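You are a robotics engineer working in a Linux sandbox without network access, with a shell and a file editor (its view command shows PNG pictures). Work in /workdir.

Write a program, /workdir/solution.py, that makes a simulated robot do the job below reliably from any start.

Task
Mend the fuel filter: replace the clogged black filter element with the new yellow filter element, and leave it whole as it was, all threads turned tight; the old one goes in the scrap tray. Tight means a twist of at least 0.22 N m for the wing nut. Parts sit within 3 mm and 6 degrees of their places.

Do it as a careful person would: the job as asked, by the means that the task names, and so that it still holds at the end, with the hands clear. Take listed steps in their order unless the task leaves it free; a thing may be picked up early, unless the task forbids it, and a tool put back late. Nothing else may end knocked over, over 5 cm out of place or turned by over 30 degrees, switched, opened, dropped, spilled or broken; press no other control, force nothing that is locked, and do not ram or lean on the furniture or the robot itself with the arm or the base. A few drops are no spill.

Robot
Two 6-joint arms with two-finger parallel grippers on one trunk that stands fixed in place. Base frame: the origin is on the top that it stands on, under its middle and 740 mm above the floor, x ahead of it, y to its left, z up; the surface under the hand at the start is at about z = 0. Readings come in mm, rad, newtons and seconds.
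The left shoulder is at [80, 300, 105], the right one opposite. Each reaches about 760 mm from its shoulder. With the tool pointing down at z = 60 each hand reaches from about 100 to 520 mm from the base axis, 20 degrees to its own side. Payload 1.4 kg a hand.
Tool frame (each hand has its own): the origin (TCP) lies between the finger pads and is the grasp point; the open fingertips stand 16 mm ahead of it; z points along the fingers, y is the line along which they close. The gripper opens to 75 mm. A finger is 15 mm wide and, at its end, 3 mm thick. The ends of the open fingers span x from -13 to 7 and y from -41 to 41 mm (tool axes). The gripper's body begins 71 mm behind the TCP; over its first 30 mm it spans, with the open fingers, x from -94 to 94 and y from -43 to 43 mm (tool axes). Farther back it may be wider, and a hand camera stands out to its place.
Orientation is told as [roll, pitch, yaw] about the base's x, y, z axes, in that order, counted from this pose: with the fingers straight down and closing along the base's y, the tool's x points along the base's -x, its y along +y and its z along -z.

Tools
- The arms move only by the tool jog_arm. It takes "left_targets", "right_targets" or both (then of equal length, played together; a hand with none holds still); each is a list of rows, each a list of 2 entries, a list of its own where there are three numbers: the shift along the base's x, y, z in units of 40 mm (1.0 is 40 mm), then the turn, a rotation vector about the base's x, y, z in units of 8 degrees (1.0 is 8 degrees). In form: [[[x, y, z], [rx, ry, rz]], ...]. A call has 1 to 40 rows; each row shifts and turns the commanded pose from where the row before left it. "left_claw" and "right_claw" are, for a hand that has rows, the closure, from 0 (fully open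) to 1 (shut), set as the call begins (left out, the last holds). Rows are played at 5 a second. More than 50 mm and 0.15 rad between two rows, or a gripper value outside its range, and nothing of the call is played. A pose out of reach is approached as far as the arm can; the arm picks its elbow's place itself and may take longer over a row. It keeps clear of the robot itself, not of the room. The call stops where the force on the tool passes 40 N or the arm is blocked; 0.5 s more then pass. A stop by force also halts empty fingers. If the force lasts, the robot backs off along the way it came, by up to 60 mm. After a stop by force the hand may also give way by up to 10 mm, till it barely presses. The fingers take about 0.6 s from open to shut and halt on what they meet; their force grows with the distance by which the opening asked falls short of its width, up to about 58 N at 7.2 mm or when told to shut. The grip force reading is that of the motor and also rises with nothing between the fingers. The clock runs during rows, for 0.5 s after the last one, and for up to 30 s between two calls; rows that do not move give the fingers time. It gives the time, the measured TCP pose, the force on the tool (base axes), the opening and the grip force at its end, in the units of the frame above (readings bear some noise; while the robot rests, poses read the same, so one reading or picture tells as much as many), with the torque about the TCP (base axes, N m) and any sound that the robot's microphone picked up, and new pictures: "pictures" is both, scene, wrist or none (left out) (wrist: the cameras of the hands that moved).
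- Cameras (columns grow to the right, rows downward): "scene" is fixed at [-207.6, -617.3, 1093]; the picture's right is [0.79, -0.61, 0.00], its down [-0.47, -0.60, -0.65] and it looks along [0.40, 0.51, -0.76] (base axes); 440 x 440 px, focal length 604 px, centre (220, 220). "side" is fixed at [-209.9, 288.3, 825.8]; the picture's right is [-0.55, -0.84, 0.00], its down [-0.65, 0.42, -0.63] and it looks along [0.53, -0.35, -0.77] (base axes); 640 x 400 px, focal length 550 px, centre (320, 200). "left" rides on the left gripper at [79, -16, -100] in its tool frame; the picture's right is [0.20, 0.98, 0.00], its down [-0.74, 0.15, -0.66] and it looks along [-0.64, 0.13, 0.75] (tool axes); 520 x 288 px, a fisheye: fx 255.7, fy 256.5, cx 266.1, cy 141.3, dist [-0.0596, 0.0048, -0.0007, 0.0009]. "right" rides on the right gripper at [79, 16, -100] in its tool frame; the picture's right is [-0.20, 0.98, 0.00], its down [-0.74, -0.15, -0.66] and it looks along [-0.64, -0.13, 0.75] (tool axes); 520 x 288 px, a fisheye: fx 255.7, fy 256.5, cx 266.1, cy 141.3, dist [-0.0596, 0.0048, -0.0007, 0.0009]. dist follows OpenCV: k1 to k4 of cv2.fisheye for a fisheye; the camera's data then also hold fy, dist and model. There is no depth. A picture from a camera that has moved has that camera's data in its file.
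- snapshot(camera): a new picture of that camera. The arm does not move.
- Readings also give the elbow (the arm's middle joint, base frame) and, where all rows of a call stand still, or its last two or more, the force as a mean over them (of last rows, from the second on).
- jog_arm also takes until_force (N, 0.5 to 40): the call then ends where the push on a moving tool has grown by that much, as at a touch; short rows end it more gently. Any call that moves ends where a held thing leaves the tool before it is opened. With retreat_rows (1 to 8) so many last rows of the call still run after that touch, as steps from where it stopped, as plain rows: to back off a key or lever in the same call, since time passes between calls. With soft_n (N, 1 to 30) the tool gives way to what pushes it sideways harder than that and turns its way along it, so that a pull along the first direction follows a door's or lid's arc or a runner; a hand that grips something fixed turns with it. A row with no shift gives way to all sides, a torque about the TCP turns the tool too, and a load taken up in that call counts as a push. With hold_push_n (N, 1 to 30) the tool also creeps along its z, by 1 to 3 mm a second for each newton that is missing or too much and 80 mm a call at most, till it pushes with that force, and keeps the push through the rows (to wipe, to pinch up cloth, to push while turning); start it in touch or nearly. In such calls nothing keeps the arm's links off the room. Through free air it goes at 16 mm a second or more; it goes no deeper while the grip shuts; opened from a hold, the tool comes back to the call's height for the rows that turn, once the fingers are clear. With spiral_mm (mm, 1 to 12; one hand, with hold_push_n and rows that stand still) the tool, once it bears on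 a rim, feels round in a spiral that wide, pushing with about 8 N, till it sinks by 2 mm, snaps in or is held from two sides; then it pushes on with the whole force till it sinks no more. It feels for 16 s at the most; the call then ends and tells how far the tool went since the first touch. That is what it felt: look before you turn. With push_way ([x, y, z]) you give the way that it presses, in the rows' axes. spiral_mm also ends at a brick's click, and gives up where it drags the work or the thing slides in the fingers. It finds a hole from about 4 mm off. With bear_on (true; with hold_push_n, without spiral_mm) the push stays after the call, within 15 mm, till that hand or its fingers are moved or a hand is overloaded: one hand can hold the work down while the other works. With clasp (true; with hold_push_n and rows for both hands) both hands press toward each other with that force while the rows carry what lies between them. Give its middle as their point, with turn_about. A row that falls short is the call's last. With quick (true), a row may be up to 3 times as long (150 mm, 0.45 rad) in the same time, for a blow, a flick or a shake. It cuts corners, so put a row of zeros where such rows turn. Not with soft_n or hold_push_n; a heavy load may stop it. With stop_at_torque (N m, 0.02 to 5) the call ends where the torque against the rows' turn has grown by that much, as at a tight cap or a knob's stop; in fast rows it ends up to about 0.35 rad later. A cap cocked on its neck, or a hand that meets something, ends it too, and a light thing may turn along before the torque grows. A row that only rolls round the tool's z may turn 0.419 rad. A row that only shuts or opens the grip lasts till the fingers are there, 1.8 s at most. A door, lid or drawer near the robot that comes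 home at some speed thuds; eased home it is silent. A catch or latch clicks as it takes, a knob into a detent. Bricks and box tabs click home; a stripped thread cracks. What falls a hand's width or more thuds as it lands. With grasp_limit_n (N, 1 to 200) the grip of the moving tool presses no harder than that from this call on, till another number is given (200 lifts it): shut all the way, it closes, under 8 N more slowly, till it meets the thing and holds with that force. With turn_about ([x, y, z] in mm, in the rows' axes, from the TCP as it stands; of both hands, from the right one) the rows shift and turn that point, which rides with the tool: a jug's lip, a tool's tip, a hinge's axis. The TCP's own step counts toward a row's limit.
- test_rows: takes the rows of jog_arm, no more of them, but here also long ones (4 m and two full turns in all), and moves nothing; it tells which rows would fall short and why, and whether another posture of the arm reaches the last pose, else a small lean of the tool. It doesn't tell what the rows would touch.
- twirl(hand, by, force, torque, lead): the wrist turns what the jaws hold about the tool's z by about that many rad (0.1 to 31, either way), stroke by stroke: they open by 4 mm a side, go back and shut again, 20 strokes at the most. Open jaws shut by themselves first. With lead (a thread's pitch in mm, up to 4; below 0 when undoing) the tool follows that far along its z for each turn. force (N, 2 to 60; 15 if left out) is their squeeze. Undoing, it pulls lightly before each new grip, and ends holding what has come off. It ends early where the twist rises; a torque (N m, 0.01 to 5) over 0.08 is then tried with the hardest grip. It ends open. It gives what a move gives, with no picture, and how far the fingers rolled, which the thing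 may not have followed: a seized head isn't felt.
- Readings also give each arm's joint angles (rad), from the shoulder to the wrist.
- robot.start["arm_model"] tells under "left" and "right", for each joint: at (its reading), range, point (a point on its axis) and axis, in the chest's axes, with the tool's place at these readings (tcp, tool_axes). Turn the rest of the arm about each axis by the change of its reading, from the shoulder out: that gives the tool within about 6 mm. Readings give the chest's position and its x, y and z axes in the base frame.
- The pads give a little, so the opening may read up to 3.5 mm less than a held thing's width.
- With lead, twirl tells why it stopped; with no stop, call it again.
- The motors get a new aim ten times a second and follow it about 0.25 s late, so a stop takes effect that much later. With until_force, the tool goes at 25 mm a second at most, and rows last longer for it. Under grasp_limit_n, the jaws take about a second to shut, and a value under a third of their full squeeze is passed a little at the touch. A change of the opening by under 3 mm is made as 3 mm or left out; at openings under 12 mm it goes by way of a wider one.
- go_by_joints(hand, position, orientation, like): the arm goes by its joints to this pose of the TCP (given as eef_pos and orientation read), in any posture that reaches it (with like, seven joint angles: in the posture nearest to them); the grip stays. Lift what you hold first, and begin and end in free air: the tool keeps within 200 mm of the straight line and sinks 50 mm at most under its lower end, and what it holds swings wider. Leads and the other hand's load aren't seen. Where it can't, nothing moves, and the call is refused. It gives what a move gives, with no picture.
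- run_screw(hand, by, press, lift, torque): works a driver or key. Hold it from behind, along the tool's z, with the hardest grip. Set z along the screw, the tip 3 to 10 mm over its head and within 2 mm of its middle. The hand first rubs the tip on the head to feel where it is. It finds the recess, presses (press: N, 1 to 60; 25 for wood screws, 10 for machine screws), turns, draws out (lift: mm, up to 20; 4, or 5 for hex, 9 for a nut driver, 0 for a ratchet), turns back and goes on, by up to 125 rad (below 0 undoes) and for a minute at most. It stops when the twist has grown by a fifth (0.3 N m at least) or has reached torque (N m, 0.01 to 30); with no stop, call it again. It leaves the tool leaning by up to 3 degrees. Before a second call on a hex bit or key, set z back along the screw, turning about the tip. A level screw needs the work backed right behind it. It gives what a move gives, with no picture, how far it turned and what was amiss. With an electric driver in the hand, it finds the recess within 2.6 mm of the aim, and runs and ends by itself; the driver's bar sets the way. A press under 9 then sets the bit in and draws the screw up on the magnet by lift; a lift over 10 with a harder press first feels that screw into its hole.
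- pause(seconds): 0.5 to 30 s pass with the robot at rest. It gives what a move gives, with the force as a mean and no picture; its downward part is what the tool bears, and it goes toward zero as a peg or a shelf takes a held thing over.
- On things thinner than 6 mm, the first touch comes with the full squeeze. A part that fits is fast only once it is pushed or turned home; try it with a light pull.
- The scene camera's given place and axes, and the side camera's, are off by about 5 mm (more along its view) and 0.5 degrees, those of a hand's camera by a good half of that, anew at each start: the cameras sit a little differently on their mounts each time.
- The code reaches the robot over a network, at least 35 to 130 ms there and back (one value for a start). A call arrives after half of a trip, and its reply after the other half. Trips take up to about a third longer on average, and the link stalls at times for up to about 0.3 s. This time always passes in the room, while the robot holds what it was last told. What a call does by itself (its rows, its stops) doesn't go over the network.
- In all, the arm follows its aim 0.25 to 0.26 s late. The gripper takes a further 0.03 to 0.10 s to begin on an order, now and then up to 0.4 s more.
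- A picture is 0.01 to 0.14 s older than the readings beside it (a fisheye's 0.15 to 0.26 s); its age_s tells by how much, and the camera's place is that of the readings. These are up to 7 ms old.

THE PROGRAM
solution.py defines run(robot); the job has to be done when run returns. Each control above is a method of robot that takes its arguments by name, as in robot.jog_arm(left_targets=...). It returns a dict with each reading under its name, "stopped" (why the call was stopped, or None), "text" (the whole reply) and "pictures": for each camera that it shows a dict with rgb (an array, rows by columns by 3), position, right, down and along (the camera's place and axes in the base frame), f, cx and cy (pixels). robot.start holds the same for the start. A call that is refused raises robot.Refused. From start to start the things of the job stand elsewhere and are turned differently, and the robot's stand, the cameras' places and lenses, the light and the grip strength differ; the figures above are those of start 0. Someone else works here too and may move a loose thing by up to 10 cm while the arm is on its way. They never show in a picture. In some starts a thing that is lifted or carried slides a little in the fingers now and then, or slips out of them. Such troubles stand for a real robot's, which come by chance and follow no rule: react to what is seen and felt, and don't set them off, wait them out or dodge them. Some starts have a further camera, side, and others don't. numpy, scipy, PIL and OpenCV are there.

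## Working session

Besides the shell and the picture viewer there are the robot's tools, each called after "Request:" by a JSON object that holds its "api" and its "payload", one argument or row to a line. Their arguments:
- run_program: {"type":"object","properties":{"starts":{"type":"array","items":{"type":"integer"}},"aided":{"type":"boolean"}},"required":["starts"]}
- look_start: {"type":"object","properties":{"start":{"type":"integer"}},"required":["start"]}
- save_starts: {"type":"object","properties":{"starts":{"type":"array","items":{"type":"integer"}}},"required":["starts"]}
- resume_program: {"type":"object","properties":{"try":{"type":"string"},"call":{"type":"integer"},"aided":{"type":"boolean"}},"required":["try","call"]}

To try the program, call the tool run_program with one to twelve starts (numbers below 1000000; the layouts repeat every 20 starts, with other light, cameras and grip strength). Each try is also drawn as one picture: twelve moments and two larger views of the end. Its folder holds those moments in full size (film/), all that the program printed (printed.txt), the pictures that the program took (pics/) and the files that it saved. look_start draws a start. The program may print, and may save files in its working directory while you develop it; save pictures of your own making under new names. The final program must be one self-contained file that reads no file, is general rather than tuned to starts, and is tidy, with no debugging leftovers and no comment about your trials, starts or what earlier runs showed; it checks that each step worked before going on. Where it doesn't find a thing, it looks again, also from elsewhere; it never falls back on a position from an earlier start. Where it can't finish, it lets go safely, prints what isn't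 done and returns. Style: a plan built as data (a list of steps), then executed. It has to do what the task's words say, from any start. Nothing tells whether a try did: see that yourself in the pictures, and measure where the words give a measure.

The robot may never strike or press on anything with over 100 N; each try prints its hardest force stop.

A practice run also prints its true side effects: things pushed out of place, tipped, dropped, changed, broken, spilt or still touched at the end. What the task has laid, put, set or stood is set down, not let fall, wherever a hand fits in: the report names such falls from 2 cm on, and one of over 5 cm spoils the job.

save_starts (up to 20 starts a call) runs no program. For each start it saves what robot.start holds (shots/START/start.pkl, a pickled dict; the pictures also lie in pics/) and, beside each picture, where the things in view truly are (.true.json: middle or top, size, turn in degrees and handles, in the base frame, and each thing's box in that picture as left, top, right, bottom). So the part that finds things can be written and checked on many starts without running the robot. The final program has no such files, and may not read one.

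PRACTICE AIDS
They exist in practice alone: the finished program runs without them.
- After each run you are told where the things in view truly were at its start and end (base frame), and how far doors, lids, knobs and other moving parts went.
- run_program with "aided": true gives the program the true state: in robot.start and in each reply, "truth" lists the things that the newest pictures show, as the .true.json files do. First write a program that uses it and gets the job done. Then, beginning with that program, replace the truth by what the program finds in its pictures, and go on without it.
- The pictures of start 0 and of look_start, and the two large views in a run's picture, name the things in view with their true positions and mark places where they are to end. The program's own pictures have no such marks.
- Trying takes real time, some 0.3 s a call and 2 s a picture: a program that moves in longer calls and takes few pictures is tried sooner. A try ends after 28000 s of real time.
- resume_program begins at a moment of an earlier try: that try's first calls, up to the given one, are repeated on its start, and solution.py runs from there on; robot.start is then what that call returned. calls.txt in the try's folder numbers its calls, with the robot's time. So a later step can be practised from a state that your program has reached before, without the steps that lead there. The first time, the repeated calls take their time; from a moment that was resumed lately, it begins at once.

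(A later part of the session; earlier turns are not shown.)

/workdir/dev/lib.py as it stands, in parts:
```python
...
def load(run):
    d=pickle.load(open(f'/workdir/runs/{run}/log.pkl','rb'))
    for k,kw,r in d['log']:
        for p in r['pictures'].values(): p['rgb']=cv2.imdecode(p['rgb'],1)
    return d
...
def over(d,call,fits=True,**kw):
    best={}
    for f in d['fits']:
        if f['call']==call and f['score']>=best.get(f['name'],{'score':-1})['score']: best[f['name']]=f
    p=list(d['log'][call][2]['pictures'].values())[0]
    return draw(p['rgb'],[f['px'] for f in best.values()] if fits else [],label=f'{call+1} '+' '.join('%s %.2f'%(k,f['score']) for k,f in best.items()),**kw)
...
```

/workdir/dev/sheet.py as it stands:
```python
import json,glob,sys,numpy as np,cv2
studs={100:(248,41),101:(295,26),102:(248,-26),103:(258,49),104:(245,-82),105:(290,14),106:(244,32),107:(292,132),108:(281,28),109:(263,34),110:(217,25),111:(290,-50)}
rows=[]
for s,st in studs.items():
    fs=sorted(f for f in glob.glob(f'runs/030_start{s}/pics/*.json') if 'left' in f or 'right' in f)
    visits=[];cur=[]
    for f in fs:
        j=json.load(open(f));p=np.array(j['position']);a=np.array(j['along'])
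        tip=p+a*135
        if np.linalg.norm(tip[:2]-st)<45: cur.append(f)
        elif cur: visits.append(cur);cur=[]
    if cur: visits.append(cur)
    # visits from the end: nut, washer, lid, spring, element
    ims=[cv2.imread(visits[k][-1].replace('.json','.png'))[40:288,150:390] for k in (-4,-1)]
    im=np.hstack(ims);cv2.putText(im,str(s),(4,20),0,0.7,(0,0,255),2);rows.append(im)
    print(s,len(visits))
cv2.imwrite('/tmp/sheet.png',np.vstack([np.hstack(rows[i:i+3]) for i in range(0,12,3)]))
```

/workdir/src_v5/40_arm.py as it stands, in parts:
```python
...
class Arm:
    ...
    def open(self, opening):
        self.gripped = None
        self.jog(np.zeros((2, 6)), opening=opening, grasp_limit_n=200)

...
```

```bash
cd /workdir && cp solution_v5.py solution.py; sed -n 1,190p runs/032_start117/out.txt | cut -c1-170
```

```text
[0] STEP find the filter
[0]    cand 0 [238. -14.] 0.11 [0.46]
[0]    cand 0 [244. -22.] 0.16 [0.51]
[2]   filter [241.87 -19.65   0.  ] 85.39615518034688 ([243.0, -22.0, 73.0], -96.0, 0) {'scene': array([ 3.22, -3.82,  0.  ]), 'side': array([-3.22,  3.82,  0.  ])}
[2] STEP take the hands' bearings from the filter
[5]    fingers left [-5.28  0.62 10.09  0.06  0.02  0.03] 0.80
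[7]    fingers left [ 0.06  0.1   0.07  0.01 -0.02  0.04] 0.71
[9]    fingers left [ 0.05 -0.02  0.03 -0.01 -0.03 -0.01] 0.81
[11]    self [  0.11 -14.83  -6.93  -0.61  -0.82  -2.9 ] 0.44 271
[13]    self [-0.7   2.71  1.62 -0.31  0.02 -0.01] 0.41 524
[15]    self [-0.3   0.05  0.79 -0.06  0.14  0.08] 0.51 313
[17]    self [ 0.74  1.24 -0.03 -0.08 -0.2   0.1 ] 0.51 229
[19]    self [-0.17  0.18  0.92  0.08 -0.25 -0.01] 0.50 404
[21]    self [ 1.    1.52 -0.13  0.15  0.06  0.2 ] 0.49 260
[25]    fingers right [ 3.07 -0.46  1.27 -0.07  0.1  -0.06] 0.75
[27]    fingers right [-0.08  0.09 -0.19  0.01  0.04  0.03] 0.75
[29]    fingers right [-0.   -0.06  0.01 -0.02  0.01 -0.03] 0.68
[31]    self [-14.74  11.68   5.51   3.83  -1.57   0.96] 0.40 360
[33]    self [ 1.93  2.11 -0.51  0.28 -0.05  0.12] 0.29 266
[35]    self [ 2.03  0.96 -0.65  0.19 -0.23  0.03] 0.34 174
[37]    self [ 3.87  1.59 -1.45  0.4   0.02  0.19] 0.33 292
[39]    self [ 1.64  1.74 -0.95  0.09 -0.5   0.03] 0.39 226
[41]    self [ 0.98  0.26 -0.79  0.01 -0.14 -0.1 ] 0.27 210
[41] STEP find the scrap tray
[43]    cand 0 [ 241.87 -159.65] 1.49 [0.55 0.56 0.58 0.6  0.6  0.68 0.68 0.87]
[43]    cand 0 [ 357.87 -175.65] 0.01 [0.22 0.23 0.25 0.26 0.29 0.29 0.31 0.36]
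[43]    cand 0 [ 191.87 -333.65] 0.09 [0.31 0.32 0.33 0.35 0.37 0.37 0.42 0.54]
[43]    cand 0 [ 479.87 -175.65] 0.09 [0.28 0.28 0.3  0.36 0.39 0.4  0.47 0.54]
[43]    cand 0 [403.87 132.35] 0.09 [0.22 0.22 0.22 0.27 0.36 0.36 0.39 0.45]
[43]   locate scrap tray 0 err [-1.2  1.8  0. ] tilt 0/None
[43] STEP find the new element
[45]    cand 0 [237.87 150.35] 0.35 [0.   0.   0.   0.24 0.45 0.5  0.52 0.53]
[45]    cand 0 [ 217.87 -145.65] 0.00 [0.   0.   0.   0.   0.   0.   0.   0.44]
[45]    cand 90 [ 113.07 -327.65] 0.00 [0.   0.   0.   0.   0.   0.   0.   0.45]
[45]    cand 90 [ 487.47 -231.65] 0.00 [0.   0.   0.   0.   0.   0.   0.   0.36]
[45]    cand 90 [ 215.47 -142.05] 0.02 [0.   0.   0.   0.   0.   0.   0.31 0.52]
[45]    cand 90 [ 522.67 -260.45] 0.02 [0.   0.   0.   0.   0.   0.   0.44 0.44]
[45]   locate new element 0 err [0.8 0.2 0. ] tilt 0/0
[45] STEP see where the table is bare
[45] STEP unscrew the wing nut
[47]    self [ 0.68  0.82 -0.15  0.18 -0.12 -0.14] 0.25 183
[47]    sight wing nut [ 0.14 -0.35 -1.93  0.05  0.02 -0.97] 0.35 120 z 107.27 yaw 84 err [ 0.1 -0.4 -2.2] tilt 0/0
[52]    settled [-0.14  0.35 -0.39]
[53]   grip wing nut 16.8 50.9
[54]   stroke 61 of 63 [0.07, -0.11, -0.04] [ 2.52  1.05  1.13  0.46 -0.4  -1.04] 16.8
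[56]    self [ 1.21  1.15 -0.68  0.39 -0.07 -0.05] 0.27 301
[56]    sight wing nut [ 0.16 -0.22 -2.1   0.06  0.06 -2.78] 0.21 115 z 105.38 yaw 153 err [ 0.2 -0.2 -4.1] tilt 0/0
[56] TROUBLE the wing nut is not to be seen on the stud
[59]    self [ 1.18 -0.46 -1.45 -0.06 -0.13 -0.18] 0.31 238
[59]    sight wing nut [ 0.45 -0.41 -0.24  0.05  0.13 -0.59] 0.41 125 z 107.24 yaw 145 err [ 0.5 -0.4 -2.3] tilt 0/0
[63]    settled [-0.37 -0.33 -0.49]
[64]   grip wing nut 16.8 50.6
[65]   stroke 181 of 182 [0.13, -0.17, -0.05] [ 1.22  1.97  0.69 -0.14 -0.   -0.6 ] 16.8
[67]    self [ 1.1   0.84 -0.6   0.09  0.09  0.03] 0.28 293
[67]    sight wing nut [ 0.15 -0.03 -0.87  0.02  0.06 -2.91] 0.21 118 z 107.00 yaw -27 err [ 0.2 -0.  -2.5] tilt 0/0
[71]    settled [ 0.   -0.2  -0.51]
[72]   grip wing nut 16.8 51.4
[73]   stroke 173 of 174 [0.04, -0.12, -0.05] [ 2.41  0.96  1.56  0.25  0.43 -0.61] 16.8
[75]    self [ 1.23  0.95 -0.75  0.35 -0.01  0.01] 0.31 288
[75]    sight wing nut [ 0.49  0.36 -0.88 -0.08  0.11  1.3 ] 0.60 121 z 106.72 yaw 138 err [ 0.5  0.4 -3.8] tilt 0/0
[79]    settled [-0.17 -0.69  0.68]
[80]   grip wing nut 16.8 30.1
[81]   stroke 189 of 189 [-0.23, 0.01, -0.09] [ 1.31  1.14 -0.07  0.39  0.26 -0.42] 16.8
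[83]    self [ 0.69  0.29 -0.27  0.16 -0.03  0.04] 0.31 302
[83]    sight wing nut [ 0.39  0.42  0.08 -0.12  0.06 -0.93] 0.48 120 z 107.46 yaw -35 err [ 0.4  0.4 -4. ] tilt 0/0
[87]    settled [-0.37  0.11  1.02]
[88]   grip wing nut 17.2 28.0
[89]   stroke 181 of 182 [0.08, 0.07, 0.01] [ 0.06  0.64  0.78  0.38  0.41 -0.5 ] 17.2
[91]    self [ 0.96 -0.09 -0.58  0.11 -0.05 -0.05] 0.34 315
[91]    sight wing nut [ 0.44  0.36  0.29 -0.06  0.17 -1.6 ] 0.52 125 z 108.37 yaw 145 err [ 0.5  0.4 -3.1] tilt 0/0
[96]    settled [1.17 0.54 2.3 ]
[97]   grip wing nut 17.2 26.7
[98]   stroke 181 of 182 [-0.17, 0.14, -0.04] [ 0.26  1.24 -0.64  0.08 -0.16 -0.68] 17.2
[100]    self [-0.16  0.35 -0.55  0.09  0.02  0.06] 0.33 252
[100]    sight wing nut [ 0.2   0.53  0.69 -0.14  0.02 -0.75] 0.50 140 z 109.70 yaw -34 err [ 0.2  0.5 -2.8] tilt 0/0
[104]    settled [-0.3   0.09  0.37]
[105]   grip wing nut 17.2 27.5
[106]   stroke 181 of 181 [-0.15, 0.03, -0.09] [ 0.84  0.98  2.07  0.2   0.55 -0.5 ] 16.8
[108]    self [ 0.68  0.09 -0.25  0.09 -0.03 -0.03] 0.36 300
[108]    sight wing nut [ 0.3   0.53  0.09 -0.07 -0.03 -1.11] 0.54 140 z 110.41 yaw 145 err [ 0.3  0.5 -3.1] tilt 0/0
[112]    settled [0.2  0.25 0.17]
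[113]   grip wing nut 17.2 27.6
[114]   stroke 181 of 182 [0.0, -0.04, -0.07] [ 0.05  0.76  0.22  0.41  0.62 -0.57] 17.2
[116]    self [ 0.16  0.33 -0.03  0.09 -0.06  0.05] 0.34 263
[116]    sight wing nut [ 0.3   0.56 -0.04 -0.1  -0.06  8.74] 0.53 141 z 111.01 yaw -34 err [ 0.3  0.6 -2.5] tilt 0/0
[120]    settled [ 0.37  0.19 -0.24]
[121]   grip wing nut 17.2 28.8
[122]   stroke 181 of 181 [-0.21, 0.04, -0.05] [ 0.75  0.53  2.34  0.05  0.1  -0.64] 16.8
[124]    self [ 0.02  0.35 -0.25  0.08 -0.03  0.04] 0.39 253
[124]    sight wing nut [ 0.31  0.53 -0.14 -0.1   0.04 -0.77] 0.50 140 z 111.50 yaw 145 err [ 0.3  0.5 -3. ] tilt 0/0
[128]    settled [ 0.21 -0.43  0.4 ]
[129]   grip wing nut 17.2 27.8
[130]   stroke 182 of 182 [-0.18, 0.1, -0.08] [ 0.39  0.48  1.93  0.74  0.28 -0.35] 17.2
[132]    self [-0.01  0.06 -0.28 -0.01  0.02  0.04] 0.43 323
[132]    sight wing nut [ 0.14  0.42  0.34 -0.07  0.02 -1.78] 0.51 141 z 112.47 yaw -35 err [ 0.2  0.4 -2. ] tilt 0/0
[136]    settled [0.6  0.51 0.76]
[137]   grip wing nut 17.2 26.5
[138]   stroke 181 of 182 [-0.22, 0.06, -0.1] [ 0.31  0.69  1.84  0.61 -0.04 -0.54] 17.2
[140]    self [ 0.66 -0.17 -0.4   0.03 -0.03 -0.06] 0.41 311
[140]    sight wing nut [ 0.39  0.48 -0.38 -0.09  0.08 -1.85] 0.52 140 z 112.72 yaw 145 err [ 0.4  0.5 -2.8] tilt 0/0
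[144]    settled [ 0.38 -0.17  0.63]
[145]   grip wing nut 17.2 28.3
[146]   stroke 182 of 182 [-0.04, 0.07, -0.03] [ 0.77  0.19  0.88 -0.    0.4  -0.7 ] 17.2
[148]    self [ 0.26  0.23 -0.27  0.06 -0.01  0.04] 0.37 275
[148]    sight wing nut [ 0.3   0.54  0.47 -0.11  0.06 -1.17] 0.47 140 z 113.83 yaw -35 err [ 0.3  0.6 -2.7] tilt 0/0
[152]    settled [ 0.11  0.49 -0.08]
[153]   grip wing nut 16.8 28.2
[154]   stroke 182 of 182 [-0.01, 0.02, -0.03] [ 0.38  0.69  1.44  0.42  0.35 -0.52] 16.8
[156]    self [ 0.65 -0.24 -0.28 -0.01 -0.06 -0.04] 0.42 332
[156]    sight wing nut [ 0.55  0.56 -0.46 -0.08  0.11 -0.72] 0.52 140 z 113.99 yaw 146 err [ 0.6  0.6 -2.5] tilt 0/0
[159]    settled [ 0.64 -0.06 -0.11]
[160]   grip wing nut 16.8 29.2
[161]   stroke 181 of 181 [0.0, -0.02, -0.01] [ 1.05  0.6   1.54  0.23  0.27 -0.46] 16.8
[163]    self [ 0.1   0.38 -0.04  0.08 -0.05  0.05] 0.40 264
[163]    sight wing nut [ 0.45  0.54 -0.7  -0.09  0.08  0.22] 0.52 140 z 113.92 yaw -33 err [ 0.5  0.5 -2.6] tilt 0/0
[166]    settled [-0.    0.22  0.04]
[167]   grip wing nut 17.2 28.4
[168]   stroke 180 of 180 [0.01, -0.03, -0.05] [ 0.95  0.16  0.83 -0.15  0.23 -0.44] 17.2
[170]    self [-0.12  0.29 -0.22  0.02 -0.    0.07] 0.36 232
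[170]    sight wing nut [ 0.4   0.49 -0.67 -0.07  0.06  0.14] 0.48 140 z 113.87 yaw 147 err [ 0.4  0.5 -2.6] tilt 0/0
[174]    settled [-0.09 -0.12 -0.37]
[175]   grip wing nut 17.2 25.9
[176]   stroke 180 of 180 [-0.06, 0.01, -0.04] [ 0.88  0.31  0.73 -0.08  0.34 -0.34] 17.2
[178]    self [ 0.21 -0.01 -0.3  -0.01  0.01  0.02] 0.44 342
[178]    sight wing nut [ 0.29  0.29 -0.43 -0.08  0.05  1.45] 0.54 140 z 114.06 yaw -32 err [ 0.3  0.3 -2.4] tilt 0/0
[181]    settled [0.48 0.21 0.33]
[182]   grip wing nut 16.8 26.8
[183]   stroke 179 of 179 [-0.02, 0.02, -0.03] [ 1.78  0.3   1.9  -0.25  0.17 -0.46] 16.8
[185]    self [ 0.12  0.05 -0.2  -0.01 -0.03  0.04] 0.40 352
[185]    sight wing nut [ 0.46  0.64  0.23 -0.13  0.08 12.7 ] 0.47 139 z 114.92 yaw 149 err [ 0.5 -0.3 -1.6] tilt 0/0
[190]    settled [ 0.29  0.24 -0.19]
[191]   grip wing nut 17.2 27.2
[192]   stroke 177 of 178 [-0.07, 0.13, 0.02] [ 0.11  0.4   1.69 -0.03 -0.02 -0.38] 17.2
[193]   pull 3.29
[193] STEP lay the wing nut aside
[195]    grasp [-0.71  0.28 -0.36 -0.03  0.25 -0.9 ] 0.42 [ 0.53 -0.06 -2.36 -0.02  0.45 -1.02] 0.46 0.6 err [ 1.  -0.2 -1.2] tilt 0/0
[195]    self [ 0.29  0.12 -0.41 -0.    0.01  0.03] 0.45 306
[196]   spot [151.87 115.35   0.  ] 0.05 [0]
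[199]    grasp [-0.53  0.21 -0.34 -0.02  0.4  -0.33] 0.34 [ 0.58 -0.07 -2.38 -0.01  0.85 -0.39] 0.38 0.8 err [0.8 2.8 3.7] tilt 1/1
[199]   clutter 0.000
[209]    lowered 76 1.5 2.8
[210]    down 3.43 3.19 [0.5, 3.91, 3.3] [-1.22  0.85  6.13]
[211]    grasp [-0.61  0.03 -0.31  0.02 -0.54 -0.69] 0.41 [ 0.35 -0.11 -1.69  0.03 -0.51 -0.46] 0.43 0.3 err [0.4 2.  2.7] tilt 1/1
[211]    height -3.2
[215]    sight wing nut [ 0.54  1.31 -0.01  0.01 -0.03  0.05] 0.39 143 z -0.01 yaw -103 err [1.1 2.1 0.5] tilt 0/0
[215] STEP lay the washer aside
[215]   spot [271.87  85.35   0.  ] 0.15 [0, 0.4]
[215]   hold left 0.1 [0 0]
[218]    self [-0.85  0.03 -0.11  0.02  0.21 -0.09] 0.50 305
[223]    lowered 30 1.5 -1.0
[227]    settled [ 0.19  0.11 -0.95]
[228]   grip washer 21.1 29.0
[230]    grasp [-0.75  0.02 -0.33 -0.01 -0.13 -0.05] 0.40 [ 0.32  0.16 -1.42  0.01 -0.   -0.06] 0.41 0.3 err [ 0.3  0.1 -1. ] tilt 1/1
[230]    self [ 0.07  0.63 -0.14  0.05  0.14  0.06] 0.52 281
[230]   spot [271.87  85.35   0.  ] 0.1 [0]
[232]    grasp [-0.32  0.19 -0.24  0.    1.06 -0.18] 0.42 [ 0.57  0.3  -1.65 -0.    0.29 -0.2 ] 0.47 0.5 err [1.7 1.1 0.7] tilt 2/1
[232]    self [ 1.29  0.21 -0.29 -0.09  0.12  0.17] 0.59 441
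[232]   clutter 0.000
[243]    lowered 76 -2.7 4.6
[244]    down 0.78 0.37 [-0.3, 0.28, 2.86] [-2.57  0.41  3.5 ]
[245]    grasp [-0.25  0.35 -0.29 -0.01  0.73 -0.2 ] 0.49 [ 0.99  0.46 -1.8  -0.03  0.31 -0.39] 0.55 0.4 err [-0.2  0.9  0.3] tilt 0/1
[245]    height -0.3
[249]    sight washer [ 0.52 -0.06  0.05 -0.02  0.04  0.  ] 0.45 82 z 0.05 yaw 100 err [1.3 0.8 0.1] tilt 0/0
[249] STEP lay the lid aside
[250]   spot [271.87 250.35   0.  ] 0.25 [0, 0]
[251]   hold left 0.25 [0 0]
[253]    self [-0.24 -0.62 -0.1  -0.12  0.05 -0.03] 0.49 227
[260]    lowered 41 -1.4 0.7
[263]    settled [-0.02  0.54 -0.46]
[264]   grip lid 23.4 30.0
[266]    grasp [-0.2   0.02 -0.27 -0.05 -0.07  0.01] 0.47 [-0.15  0.03 -0.33 -0.06 -0.05  0.01] 0.47 0.0 err [ 1.6  0.  -0.5] tilt 0/0
[266]    self [ 0.88  0.13  0.3  -0.08 -0.09  0.1 ] 0.49 66
[267]   spot [271.87 250.35   0.  ] 0.24 [0]
[270]    grasp [-0.1   0.02 -0.29  0.02 -0.26 -0.05] 0.45 [-0.06  0.04 -0.35  0.01 -0.27 -0.03] 0.45 0.0 err [2.4 2.4 1.8] tilt 1/0
[270]   clutter 0.000
[280]    lowered 76 0.3 2.6
[281]    down 1.93 1.63 [0.33, -0.75, 2.42] [-0.45  2.07  4.62]
[282]    grasp [-0.28  0.21 -0.16 -0.13 -0.02 -0.36] 0.43 [-0.25  0.21 -0.2  -0.13 -0.01 -0.35] 0.43 0.0 err [1.2 2.6 1.3] tilt 0/0
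[282]    height -1.8
[286]    sight lid [ 0.01  0.38  0.26  0.1   0.15 -0.01] 0.42 286 z 0.26 yaw 132 err [ 0.6  1.7 -0.2] tilt 0/0
[286] STEP lay the spring aside
[286]   spot [211.87  85.35   0.  ] 0.05 [0, 0]
[286]   hold left 0.1 [0 0]
[288]    self [-0.81  0.23 -0.05  0.09  0.1  -0.04] 0.49 357
[297]    lowered 61 1.5 2.2
[301]    settled [-0.2   0.04 -0.37]
[302]   grip spring 16.4 28.2
[304]    grasp [-0.01  0.34  0.21 -0.01  0.47  0.  ] 0.38 [-0.6   0.22  0.95 -0.01  0.31 -0.02] 0.40 0.2 err [ 1.2 -0.5  0. ] tilt 0/0
[304]    self [ 0.11  0.35 -0.01  0.04  0.04  0.06] 0.51 325
[304]   spot [211.87  85.35   0.  ] 0.11 [0]
```

```bash
cd /workdir && for r in runs/026_* runs/029_* runs/032_*; do echo $r $(grep "grip washer" $r/out.txt | awk '{print $4"/"$5}'); done
```

```text
runs/026_start54 21.8/27.6 21.2/26.6
runs/026_start56 21.1/28.0 21.1/28.2
runs/026_start57 21.1/29.7 21.1/29.7
runs/026_start59 21.4/30.4 21.3/29.8
runs/026_start60 21.2/28.2 21.9/28.0
runs/026_start61 21.6/28.9 21.6/28.2
runs/029_start62 21.8/27.6 21.7/27.0
runs/029_start63 21.1/26.1 21.1/26.2
runs/029_start64 21.8/28.9 21.8/28.8
runs/029_start66 21.6/27.6 21.6/27.8
runs/029_start67 22.0/25.4 22.0/26.1
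runs/029_start68 21.7/26.0 21.7/27.3
runs/029_start69 21.4/27.3 21.2/25.5
runs/029_start70 21.4/30.7 21.4/28.5
runs/029_start71 21.4/27.1 21.1/26.7
runs/029_start72 21.7/30.4 21.7/28.8
runs/029_start75 21.1/27.2 21.1/26.4
runs/029_start78 21.2/27.7 21.2/29.6
runs/032_start113 21.2/31.6 20.9/31.4
runs/032_start114 21.9/26.6 21.3/26.6
runs/032_start117 21.1/29.0 21.1/29.3
```

```bash
cd /workdir && cat dev/lib.py; cat dev/ov.py | head -40; grep -v "jog_arm$" runs/031_start114/calls.txt | head -40; for r in runs/026_* runs/029_* runs/032_*; do echo $r $(grep " self " $r/out.txt | head -12 | sed 's/.*\] //' | awk '{printf $1" "}'); done
```

```text
import glob,pickle,sys,os
exec(''.join(open(f).read() for f in sorted(glob.glob('/workdir/src/[1-8]*.py'))))
sys.path.insert(0,'/workdir/dev')
from sheet import sheet
np.set_printoptions(precision=2,suppress=True,linewidth=200)
def load(run):
    d=pickle.load(open(f'/workdir/runs/{run}/log.pkl','rb'))
    for k,kw,r in d['log']:
        for p in r['pictures'].values(): p['rgb']=cv2.imdecode(p['rgb'],1)
    return d
def pic(d,call,fish=True):
    if call is None: return d['start']['pictures']['scene']
    return [p for p in d['log'][call][2]['pictures'].values() if ('dist' in p)==fish][0]
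def draw(rgb,us,box=(150,0,400,190),k=2.4,label=''):
    im=cv2.resize(rgb[box[1]:box[3],box[0]:box[2]],None,fx=k,fy=k,interpolation=cv2.INTER_CUBIC)
    im=np.clip(im*max(1,220/np.percentile(im,98)),0,255).astype(np.uint8)
    for u,col in zip(us,[(255,0,255),(0,255,255),(0,255,0),(255,128,0)]*5):
        for p in (u-box[:2]+.5)*k-.5: cv2.circle(im,(int(round(p[0])),int(round(p[1]))),1 if k>3 else 0,col,-1)
    cv2.putText(im,label,(4,14),0,.5,(0,0,0),3);cv2.putText(im,label,(4,14),0,.5,(255,255,0),1)
    return im
def over(d,call,fits=True,**kw):
    best={}
    for f in d['fits']:
        if f['call']==call and f['score']>=best.get(f['name'],{'score':-1})['score']: best[f['name']]=f
    p=list(d['log'][call][2]['pictures'].values())[0]
    return draw(p['rgb'],[f['px'] for f in best.values()] if fits else [],label=f'{call+1} '+' '.join('%s %.2f'%(k,f['score']) for k,f in best.items()),**kw)
def calls(d): return [i for i,(k,kw,r) in enumerate(d['log']) if r['pictures']]
def dg(s): return np.r_[s[:3], s[3:] / DEG]
def note(*a): print(*a)
def off(*a): return ''
def tr(*a): return ''
class Done(Exception): pass
class Replay:
    """feeds a log's replies back, so that the program's state at a call can be examined"""
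    class Refused(Exception): pass
    def __init__(s,d,upto=None): s.start=d['start'];s.log=[l for l in d['log'][:upto] if l[0]!='test_rows'];s.i=0
    def __getattr__(s,k):
        def call(**kw):
            if k=='test_rows': return {'text':''}
            if s.i>=len(s.log): raise Done
            assert s.log[s.i][0]==k,(s.i,k);s.i+=1;return {'text':'',**s.log[s.i-1][2]}
        return call
def replay(run,upto=None,steps=99):
    global note
    keep=note;note=lambda *a:None
    job=Job(Replay(load(run),upto))
    try:
        for st in PLAN[:steps]: attempt(job,st)
    except Done: pass
    note=keep;return job
def views_of(d,a,b):
    vs={}
    for f in d['fits']:
        c=f['call']
        if c is not None and a<=c<b:
            side,p=list(d['log'][c][2]['pictures'].items())[0]
            vs[c]=(p,f['cam'],[(finger_bodies(d['log'][c][2][side+'_gripper_width']),f['hand'])] if f['fish'] else [])
    return [View(*v) for v in vs.values()]
def crop(v,p,half=20,k=5,us=()):
    u=v.pixels(np.array(p,float)).round().astype(int)
    im=cv2.copyMakeBorder(v.lens['rgb'],60,60,60,60,0);u=np.clip(u,-30,np.array(v.rgb.shape[1::-1])+30)+60
    return draw(im,[x+60 for x in us],box=(u[0]-half,u[1]-half,u[0]+half,u[1]+half),k=k)
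class Fake:
    class Refused(Exception): pass
    def __init__(s,start): s.start=start;s.n=0
    def test_rows(s,**kw): s.n+=1;return {}
def state(run):
    st=pickle.load(open(f'/tmp/st_{run}.pkl','rb'));job=Job(Fake(st['start']));b=job.bench
    b.base,b.at,b.busy=st['base'],st['at'],st['busy']
    for a,v in zip(job.arms,st['arms']): a.errors,a.joints,a.read,a.aim,a.opening=v
    job.ready=[a for s in st['ready'] for a in job.arms if a.side==s];job.arm=job.ready[0]
    job.views=[View(l,p,[(finger_bodies(55),h)]) for l,p,h in st['views']]
    return job
def states(): return sorted(f[8:-4] for f in glob.glob('/tmp/st_*.pkl'))
# ov.py run name k box call...   (calls as in out.txt); draws the last two fits of that name
exec(open('/workdir/dev/lib.py').read())
d=load(sys.argv[1]);k=float(sys.argv[2]);box=eval(sys.argv[3]);ims=[]
for c in sys.argv[4:]:
    c=int(c)-1;fs=[f for f in d['fits'] if f['call']==c and f['name']!='base']
    if len(fs)>2: fs=[max(fs,key=lambda f:f['score'])]
    p=list(d['log'][c][2]['pictures'].values())[0]
    rgb=(255*(p['rgb']/255.)**.6).astype(np.uint8)
    ims.append(draw(rgb,[f['px'] for f in fs],box=box,k=k,label=f'{c+1} '+' '.join('%.2f'%f['score'] for f in fs)))
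w=ims[0].shape[1];sheet(ims,'/tmp/a.png',min(len(ims),max(1,1700//w)),1)
38 85.8 s snapshot
39 85.9 s snapshot
40 90.6 s snapshot
41 90.7 s snapshot
288 603.9 s test_rows
289 604.0 s test_rows
290 604.0 s test_rows
291 604.1 s test_rows
292 604.2 s test_rows
293 604.4 s test_rows
294 604.5 s test_rows
315 639.4 s test_rows
316 639.5 s test_rows
runs/026_start54 0.49 0.48 0.46 0.46 0.51 0.49 0.59 0.63 0.61 0.61 0.62 0.60
runs/026_start56 0.48 0.54 0.59 0.56 0.66 0.52 0.55 0.51 0.55 0.65 0.55 0.60
runs/026_start57 0.54 0.49 0.55 0.68 0.53 0.55 0.44 0.47 0.58 0.57 0.56 0.58
runs/026_start59 0.44 0.43 0.55 0.61 0.58 0.46 0.44 0.49 0.55 0.51 0.53 0.46
runs/026_start60 0.43 0.42 0.46 0.50 0.53 0.52 0.57 0.58 0.56 0.56 0.53 0.59
runs/026_start61 0.52 0.48 0.48 0.50 0.41 0.43 0.45 0.46 0.48 0.50 0.46 0.56
runs/029_start62 0.60 0.52 0.55 0.59 0.57 0.54 0.48 0.58 0.59 0.60 0.58 0.60
runs/029_start63 0.54 0.49 0.56 0.57 0.50 0.45 0.46 0.58 0.48 0.53 0.52 0.58
runs/029_start64 0.56 0.54 0.52 0.51 0.49 0.52 0.61 0.62 0.63 0.62 0.62 0.56
runs/029_start66 0.43 0.42 0.49 0.50 0.50 0.55 0.58 0.57 0.56 0.54 0.51 0.61
runs/029_start67 0.49 0.46 0.38 0.50 0.61 0.48 0.52 0.54 0.47 0.51 0.44 0.48
runs/029_start68 0.49 0.51 0.62 0.52 0.60 0.59 0.55 0.51 0.59 0.65 0.50 0.60
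runs/029_start69 0.42 0.47 0.53 0.55 0.54 0.42 0.49 0.58 0.45 0.54 0.49 0.57
runs/029_start70 0.47 0.46 0.52 0.52 0.57 0.53 0.52 0.46 0.54 0.56 0.52 0.53
runs/029_start71 0.53 0.46 0.52 0.53 0.39 0.40 0.44 0.52 0.50 0.45 0.51 0.50
runs/029_start72 0.50 0.48 0.51 0.51 0.47 0.52 0.58 0.56 0.62 0.62 0.60 0.54
runs/029_start75 0.49 0.47 0.53 0.56 0.51 0.50 0.45 0.56 0.56 0.60 0.55 0.54
runs/029_start78 0.45 0.45 0.55 0.60 0.60 0.50 0.55 0.66 0.53 0.58 0.55 0.66
runs/032_start113 0.59 0.48 0.47 0.53 0.52 0.55 0.49 0.50 0.57 0.58 0.60 0.59
runs/032_start114 0.46 0.48 0.48 0.44 0.41 0.45 0.53 0.49 0.51 0.55 0.50 0.46
runs/032_start117 0.44 0.41 0.51 0.51 0.50 0.49 0.40 0.29 0.34 0.33 0.39 0.27
```

```bash
cd /workdir && ls runs/031_start113/pics | grep png | tr '\n' ' '; echo; echo; ls runs/031_start114/pics | grep png | tr '\n' ' '; echo; echo; ls runs/032_start114/pics | grep png | tr '\n' ' '; sed -n 165,215p runs/031_start113/calls.txt | tr '\n' ';'
```

```text
000_left.png 000_right.png 000_scene.png 000_side.png 007_left.png 009_left.png 012_left.png 014_left.png 017_left.png 019_left.png 022_left.png 025_left.png 027_left.png 034_right.png 036_right.png 038_right.png 041_right.png 043_right.png 046_right.png 048_right.png 051_right.png 052_scene.png 053_side.png 054_scene.png 055_side.png 057_right.png 068_right.png 078_right.png 088_right.png 097_right.png 106_right.png 116_right.png 127_right.png 136_right.png 147_right.png 155_right.png 168_right.png 179_right.png 189_right.png 191_right.png 206_right.png 210_right.png 214_left.png 229_left.png 241_left.png 243_left.png 258_left.png 263_left.png 267_left.png 281_left.png 285_left.png 297_left.png 302_left.png 304_left.png 319_left.png 321_left.png 334_left.png 338_left.png 343_right.png 363_right.png 367_right.png 379_right.png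 383_right.png 392_right.png 402_right.png 405_right.png 407_right.png 411_right.png 414_right.png 416_right.png 439_right.png 449_left.png 459_left.png 462_left.png 464_left.png 468_left.png 483_left.png 487_left.png 495_left.png 499_left.png 501_left.png 510_left.png 512_left.png 523_left.png 533_left.png 541_left.png 544_left.png 546_left.png 549_left.png 551_left.png 553_left.png 555_left.png 567_left.png 575_right.png 585_right.png 589_right.png 591_right.png 594_right.png 604_right.png 606_right.png 614_right.png 624_right.png 633_right.png 642_right.png 650_right.png 658_right.png 666_right.png 673_right.png 681_right.png 690_right.png 697_right.png 706_right.png 718_right.png 

000_left.png 000_right.png 000_scene.png 000_side.png 007_left.png 009_left.png 012_left.png 014_left.png 017_left.png 019_left.png 022_left.png 027_right.png 030_right.png 032_right.png 035_right.png 037_right.png 040_right.png 042_right.png 046_right.png 048_right.png 050_scene.png 051_side.png 052_scene.png 053_side.png 055_right.png 067_right.png 078_right.png 089_right.png 101_right.png 110_right.png 120_right.png 128_right.png 139_right.png 148_right.png 160_right.png 171_right.png 184_right.png 194_right.png 196_right.png 211_right.png 215_right.png 217_right.png 230_right.png 232_right.png 247_right.png 251_right.png 255_left.png 270_left.png 272_left.png 286_left.png 290_left.png 293_right.png 310_right.png 312_right.png 327_right.png 331_right.png 340_right.png 359_right.png 363_right.png 376_right.png 380_right.png 383_right.png 394_right.png 398_right.png 400_right.png 407_right.png 411_right.png 413_right.png 425_right.png 428_right.png 430_right.png 434_right.png 436_right.png 458_right.png 466_right.png 475_right.png 479_right.png 481_right.png 485_right.png 487_right.png 489_right.png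 491_right.png 507_right.png 511_left.png 520_left.png 523_left.png 525_left.png 535_left.png 537_left.png 539_left.png 541_left.png 553_left.png 564_right.png 572_right.png 575_right.png 577_right.png 582_right.png 584_right.png 597_right.png 604_right.png 614_right.png 617_right.png 619_right.png 622_right.png 633_right.png 635_right.png 643_right.png 650_right.png 660_right.png 668_right.png 678_right.png 687_right.png 695_right.png 705_right.png 714_right.png 722_right.png 731_right.png 762_right.png 771_right.png 783_right.png 

000_left.png 000_right.png 000_scene.png 000_side.png 007_left.png 009_left.png 012_left.png 014_left.png 016_left.png 019_left.png 021_left.png 027_right.png 030_right.png 032_right.png 035_right.png 037_right.png 040_right.png 042_right.png 046_right.png 048_right.png 050_scene.png 051_side.png 052_scene.png 053_side.png 055_right.png 067_right.png 079_right.png 088_right.png 098_right.png 108_right.png 119_right.png 128_right.png 138_right.png 146_right.png 156_right.png 167_right.png 179_right.png 189_right.png 191_right.png 206_right.png 210_right.png 212_right.png 224_right.png 226_right.png 242_right.png 246_right.png 250_left.png 263_left.png 265_left.png 277_left.png 281_left.png 285_right.png 300_right.png 302_right.png 315_right.png 319_right.png 329_right.png 347_right.png 352_right.png 364_right.png 368_right.png 372_right.png 382_right.png 385_right.png 387_right.png 391_right.png 394_right.png 396_right.png 398_right.png 422_right.png 430_right.png 440_right.png 443_right.png 446_right.png 450_right.png 452_right.png 471_right.png 476_left.png 485_left.png 488_left.png 490_left.png 500_left.png 502_left.png 513_left.png 522_left.png 533_left.png 538_left.png 541_left.png 543_left.png 546_left.png 548_left.png 558_left.png 567_right.png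 578_right.png 581_right.png 583_right.png 587_right.png 590_right.png 600_right.png 602_right.png 611_right.png 620_right.png 629_right.png 637_right.png 646_right.png 655_right.png 663_right.png 671_right.png 679_right.png 688_right.png 696_right.png 706_right.png 721_right.png 165 403.5 s jog_arm;166 404.9 s jog_arm;167 406.3 s jog_arm;168 407.5 s jog_arm;169 408.8 s jog_arm;170 410.0 s jog_arm;171 410.8 s jog_arm;172 411.8 s jog_arm;173 413.0 s jog_arm;174 414.6 s jog_arm;175 415.4 s jog_arm;176 423.0 s jog_arm;177 429.0 s jog_arm;178 429.8 s jog_arm;179 430.9 s jog_arm;180 432.1 s jog_arm;181 433.2 s jog_arm;182 434.4 s jog_arm;183 435.6 s jog_arm;184 436.6 s jog_arm;185 440.0 s jog_arm;186 443.4 s jog_arm;187 446.8 s jog_arm;188 448.8 s jog_arm;189 449.9 s jog_arm;190 450.9 s jog_arm;191 452.9 s jog_arm;192 453.7 s jog_arm;193 454.8 s jog_arm;194 455.9 s jog_arm;195 457.1 s jog_arm;196 458.4 s jog_arm;197 459.6 s jog_arm;198 460.5 s jog_arm;199 463.9 s jog_arm;200 467.3 s jog_arm;201 469.5 s jog_arm;202 471.9 s jog_arm;203 472.7 s jog_arm;204 476.4 s jog_arm;205 477.1 s jog_arm;206 478.6 s jog_arm;207 480.0 s jog_arm;208 481.4 s jog_arm;209 482.8 s jog_arm;210 484.2 s jog_arm;211 485.6 s jog_arm;212 486.9 s jog_arm;213 488.3 s jog_arm;214 489.7 s jog_arm;215 491.1 s jog_arm;
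```

```bash
cd /workdir && git status 2>/dev/null | head -1; ls /workdir/*.py /workdir/dev/__pycache__ 2>/dev/null; mv dev/sheet.py dev/endsheet.py; cat > dev/sheet.py <<'EOF'
import cv2,numpy as np
def sheet(ims,path,cols=3,k=1):
    ims=[cv2.imread(i)[:,:,::-1] if isinstance(i,str) else i for i in ims]
    h=max(i.shape[0] for i in ims);w=max(i.shape[1] for i in ims)
    rows=(len(ims)+cols-1)//cols
    out=np.zeros((rows*h,cols*w,3),np.uint8)
    for n,i in enumerate(ims): out[n//cols*h:n//cols*h+i.shape[0],n%cols*w:n%cols*w+i.shape[1]]=i
    cv2.imwrite(path,cv2.resize(out,None,fx=k,fy=k)[:,:,::-1])
EOF
cat > /tmp/t.py <<'EOF'
exec(open('/workdir/dev/lib.py').read())
d=load('032_start117')
ims=[over(d,c-1,box=(170,0,400,230),k=2.2) for c in (25,31,33,35,37,39)]
sheet(ims,'/tmp/a.png',3,1)
EOF
python3 /tmp/t.py
```

```text
/workdir/dump.py
/workdir/kin.py
/workdir/solution.py
/workdir/solution_v5.py
```

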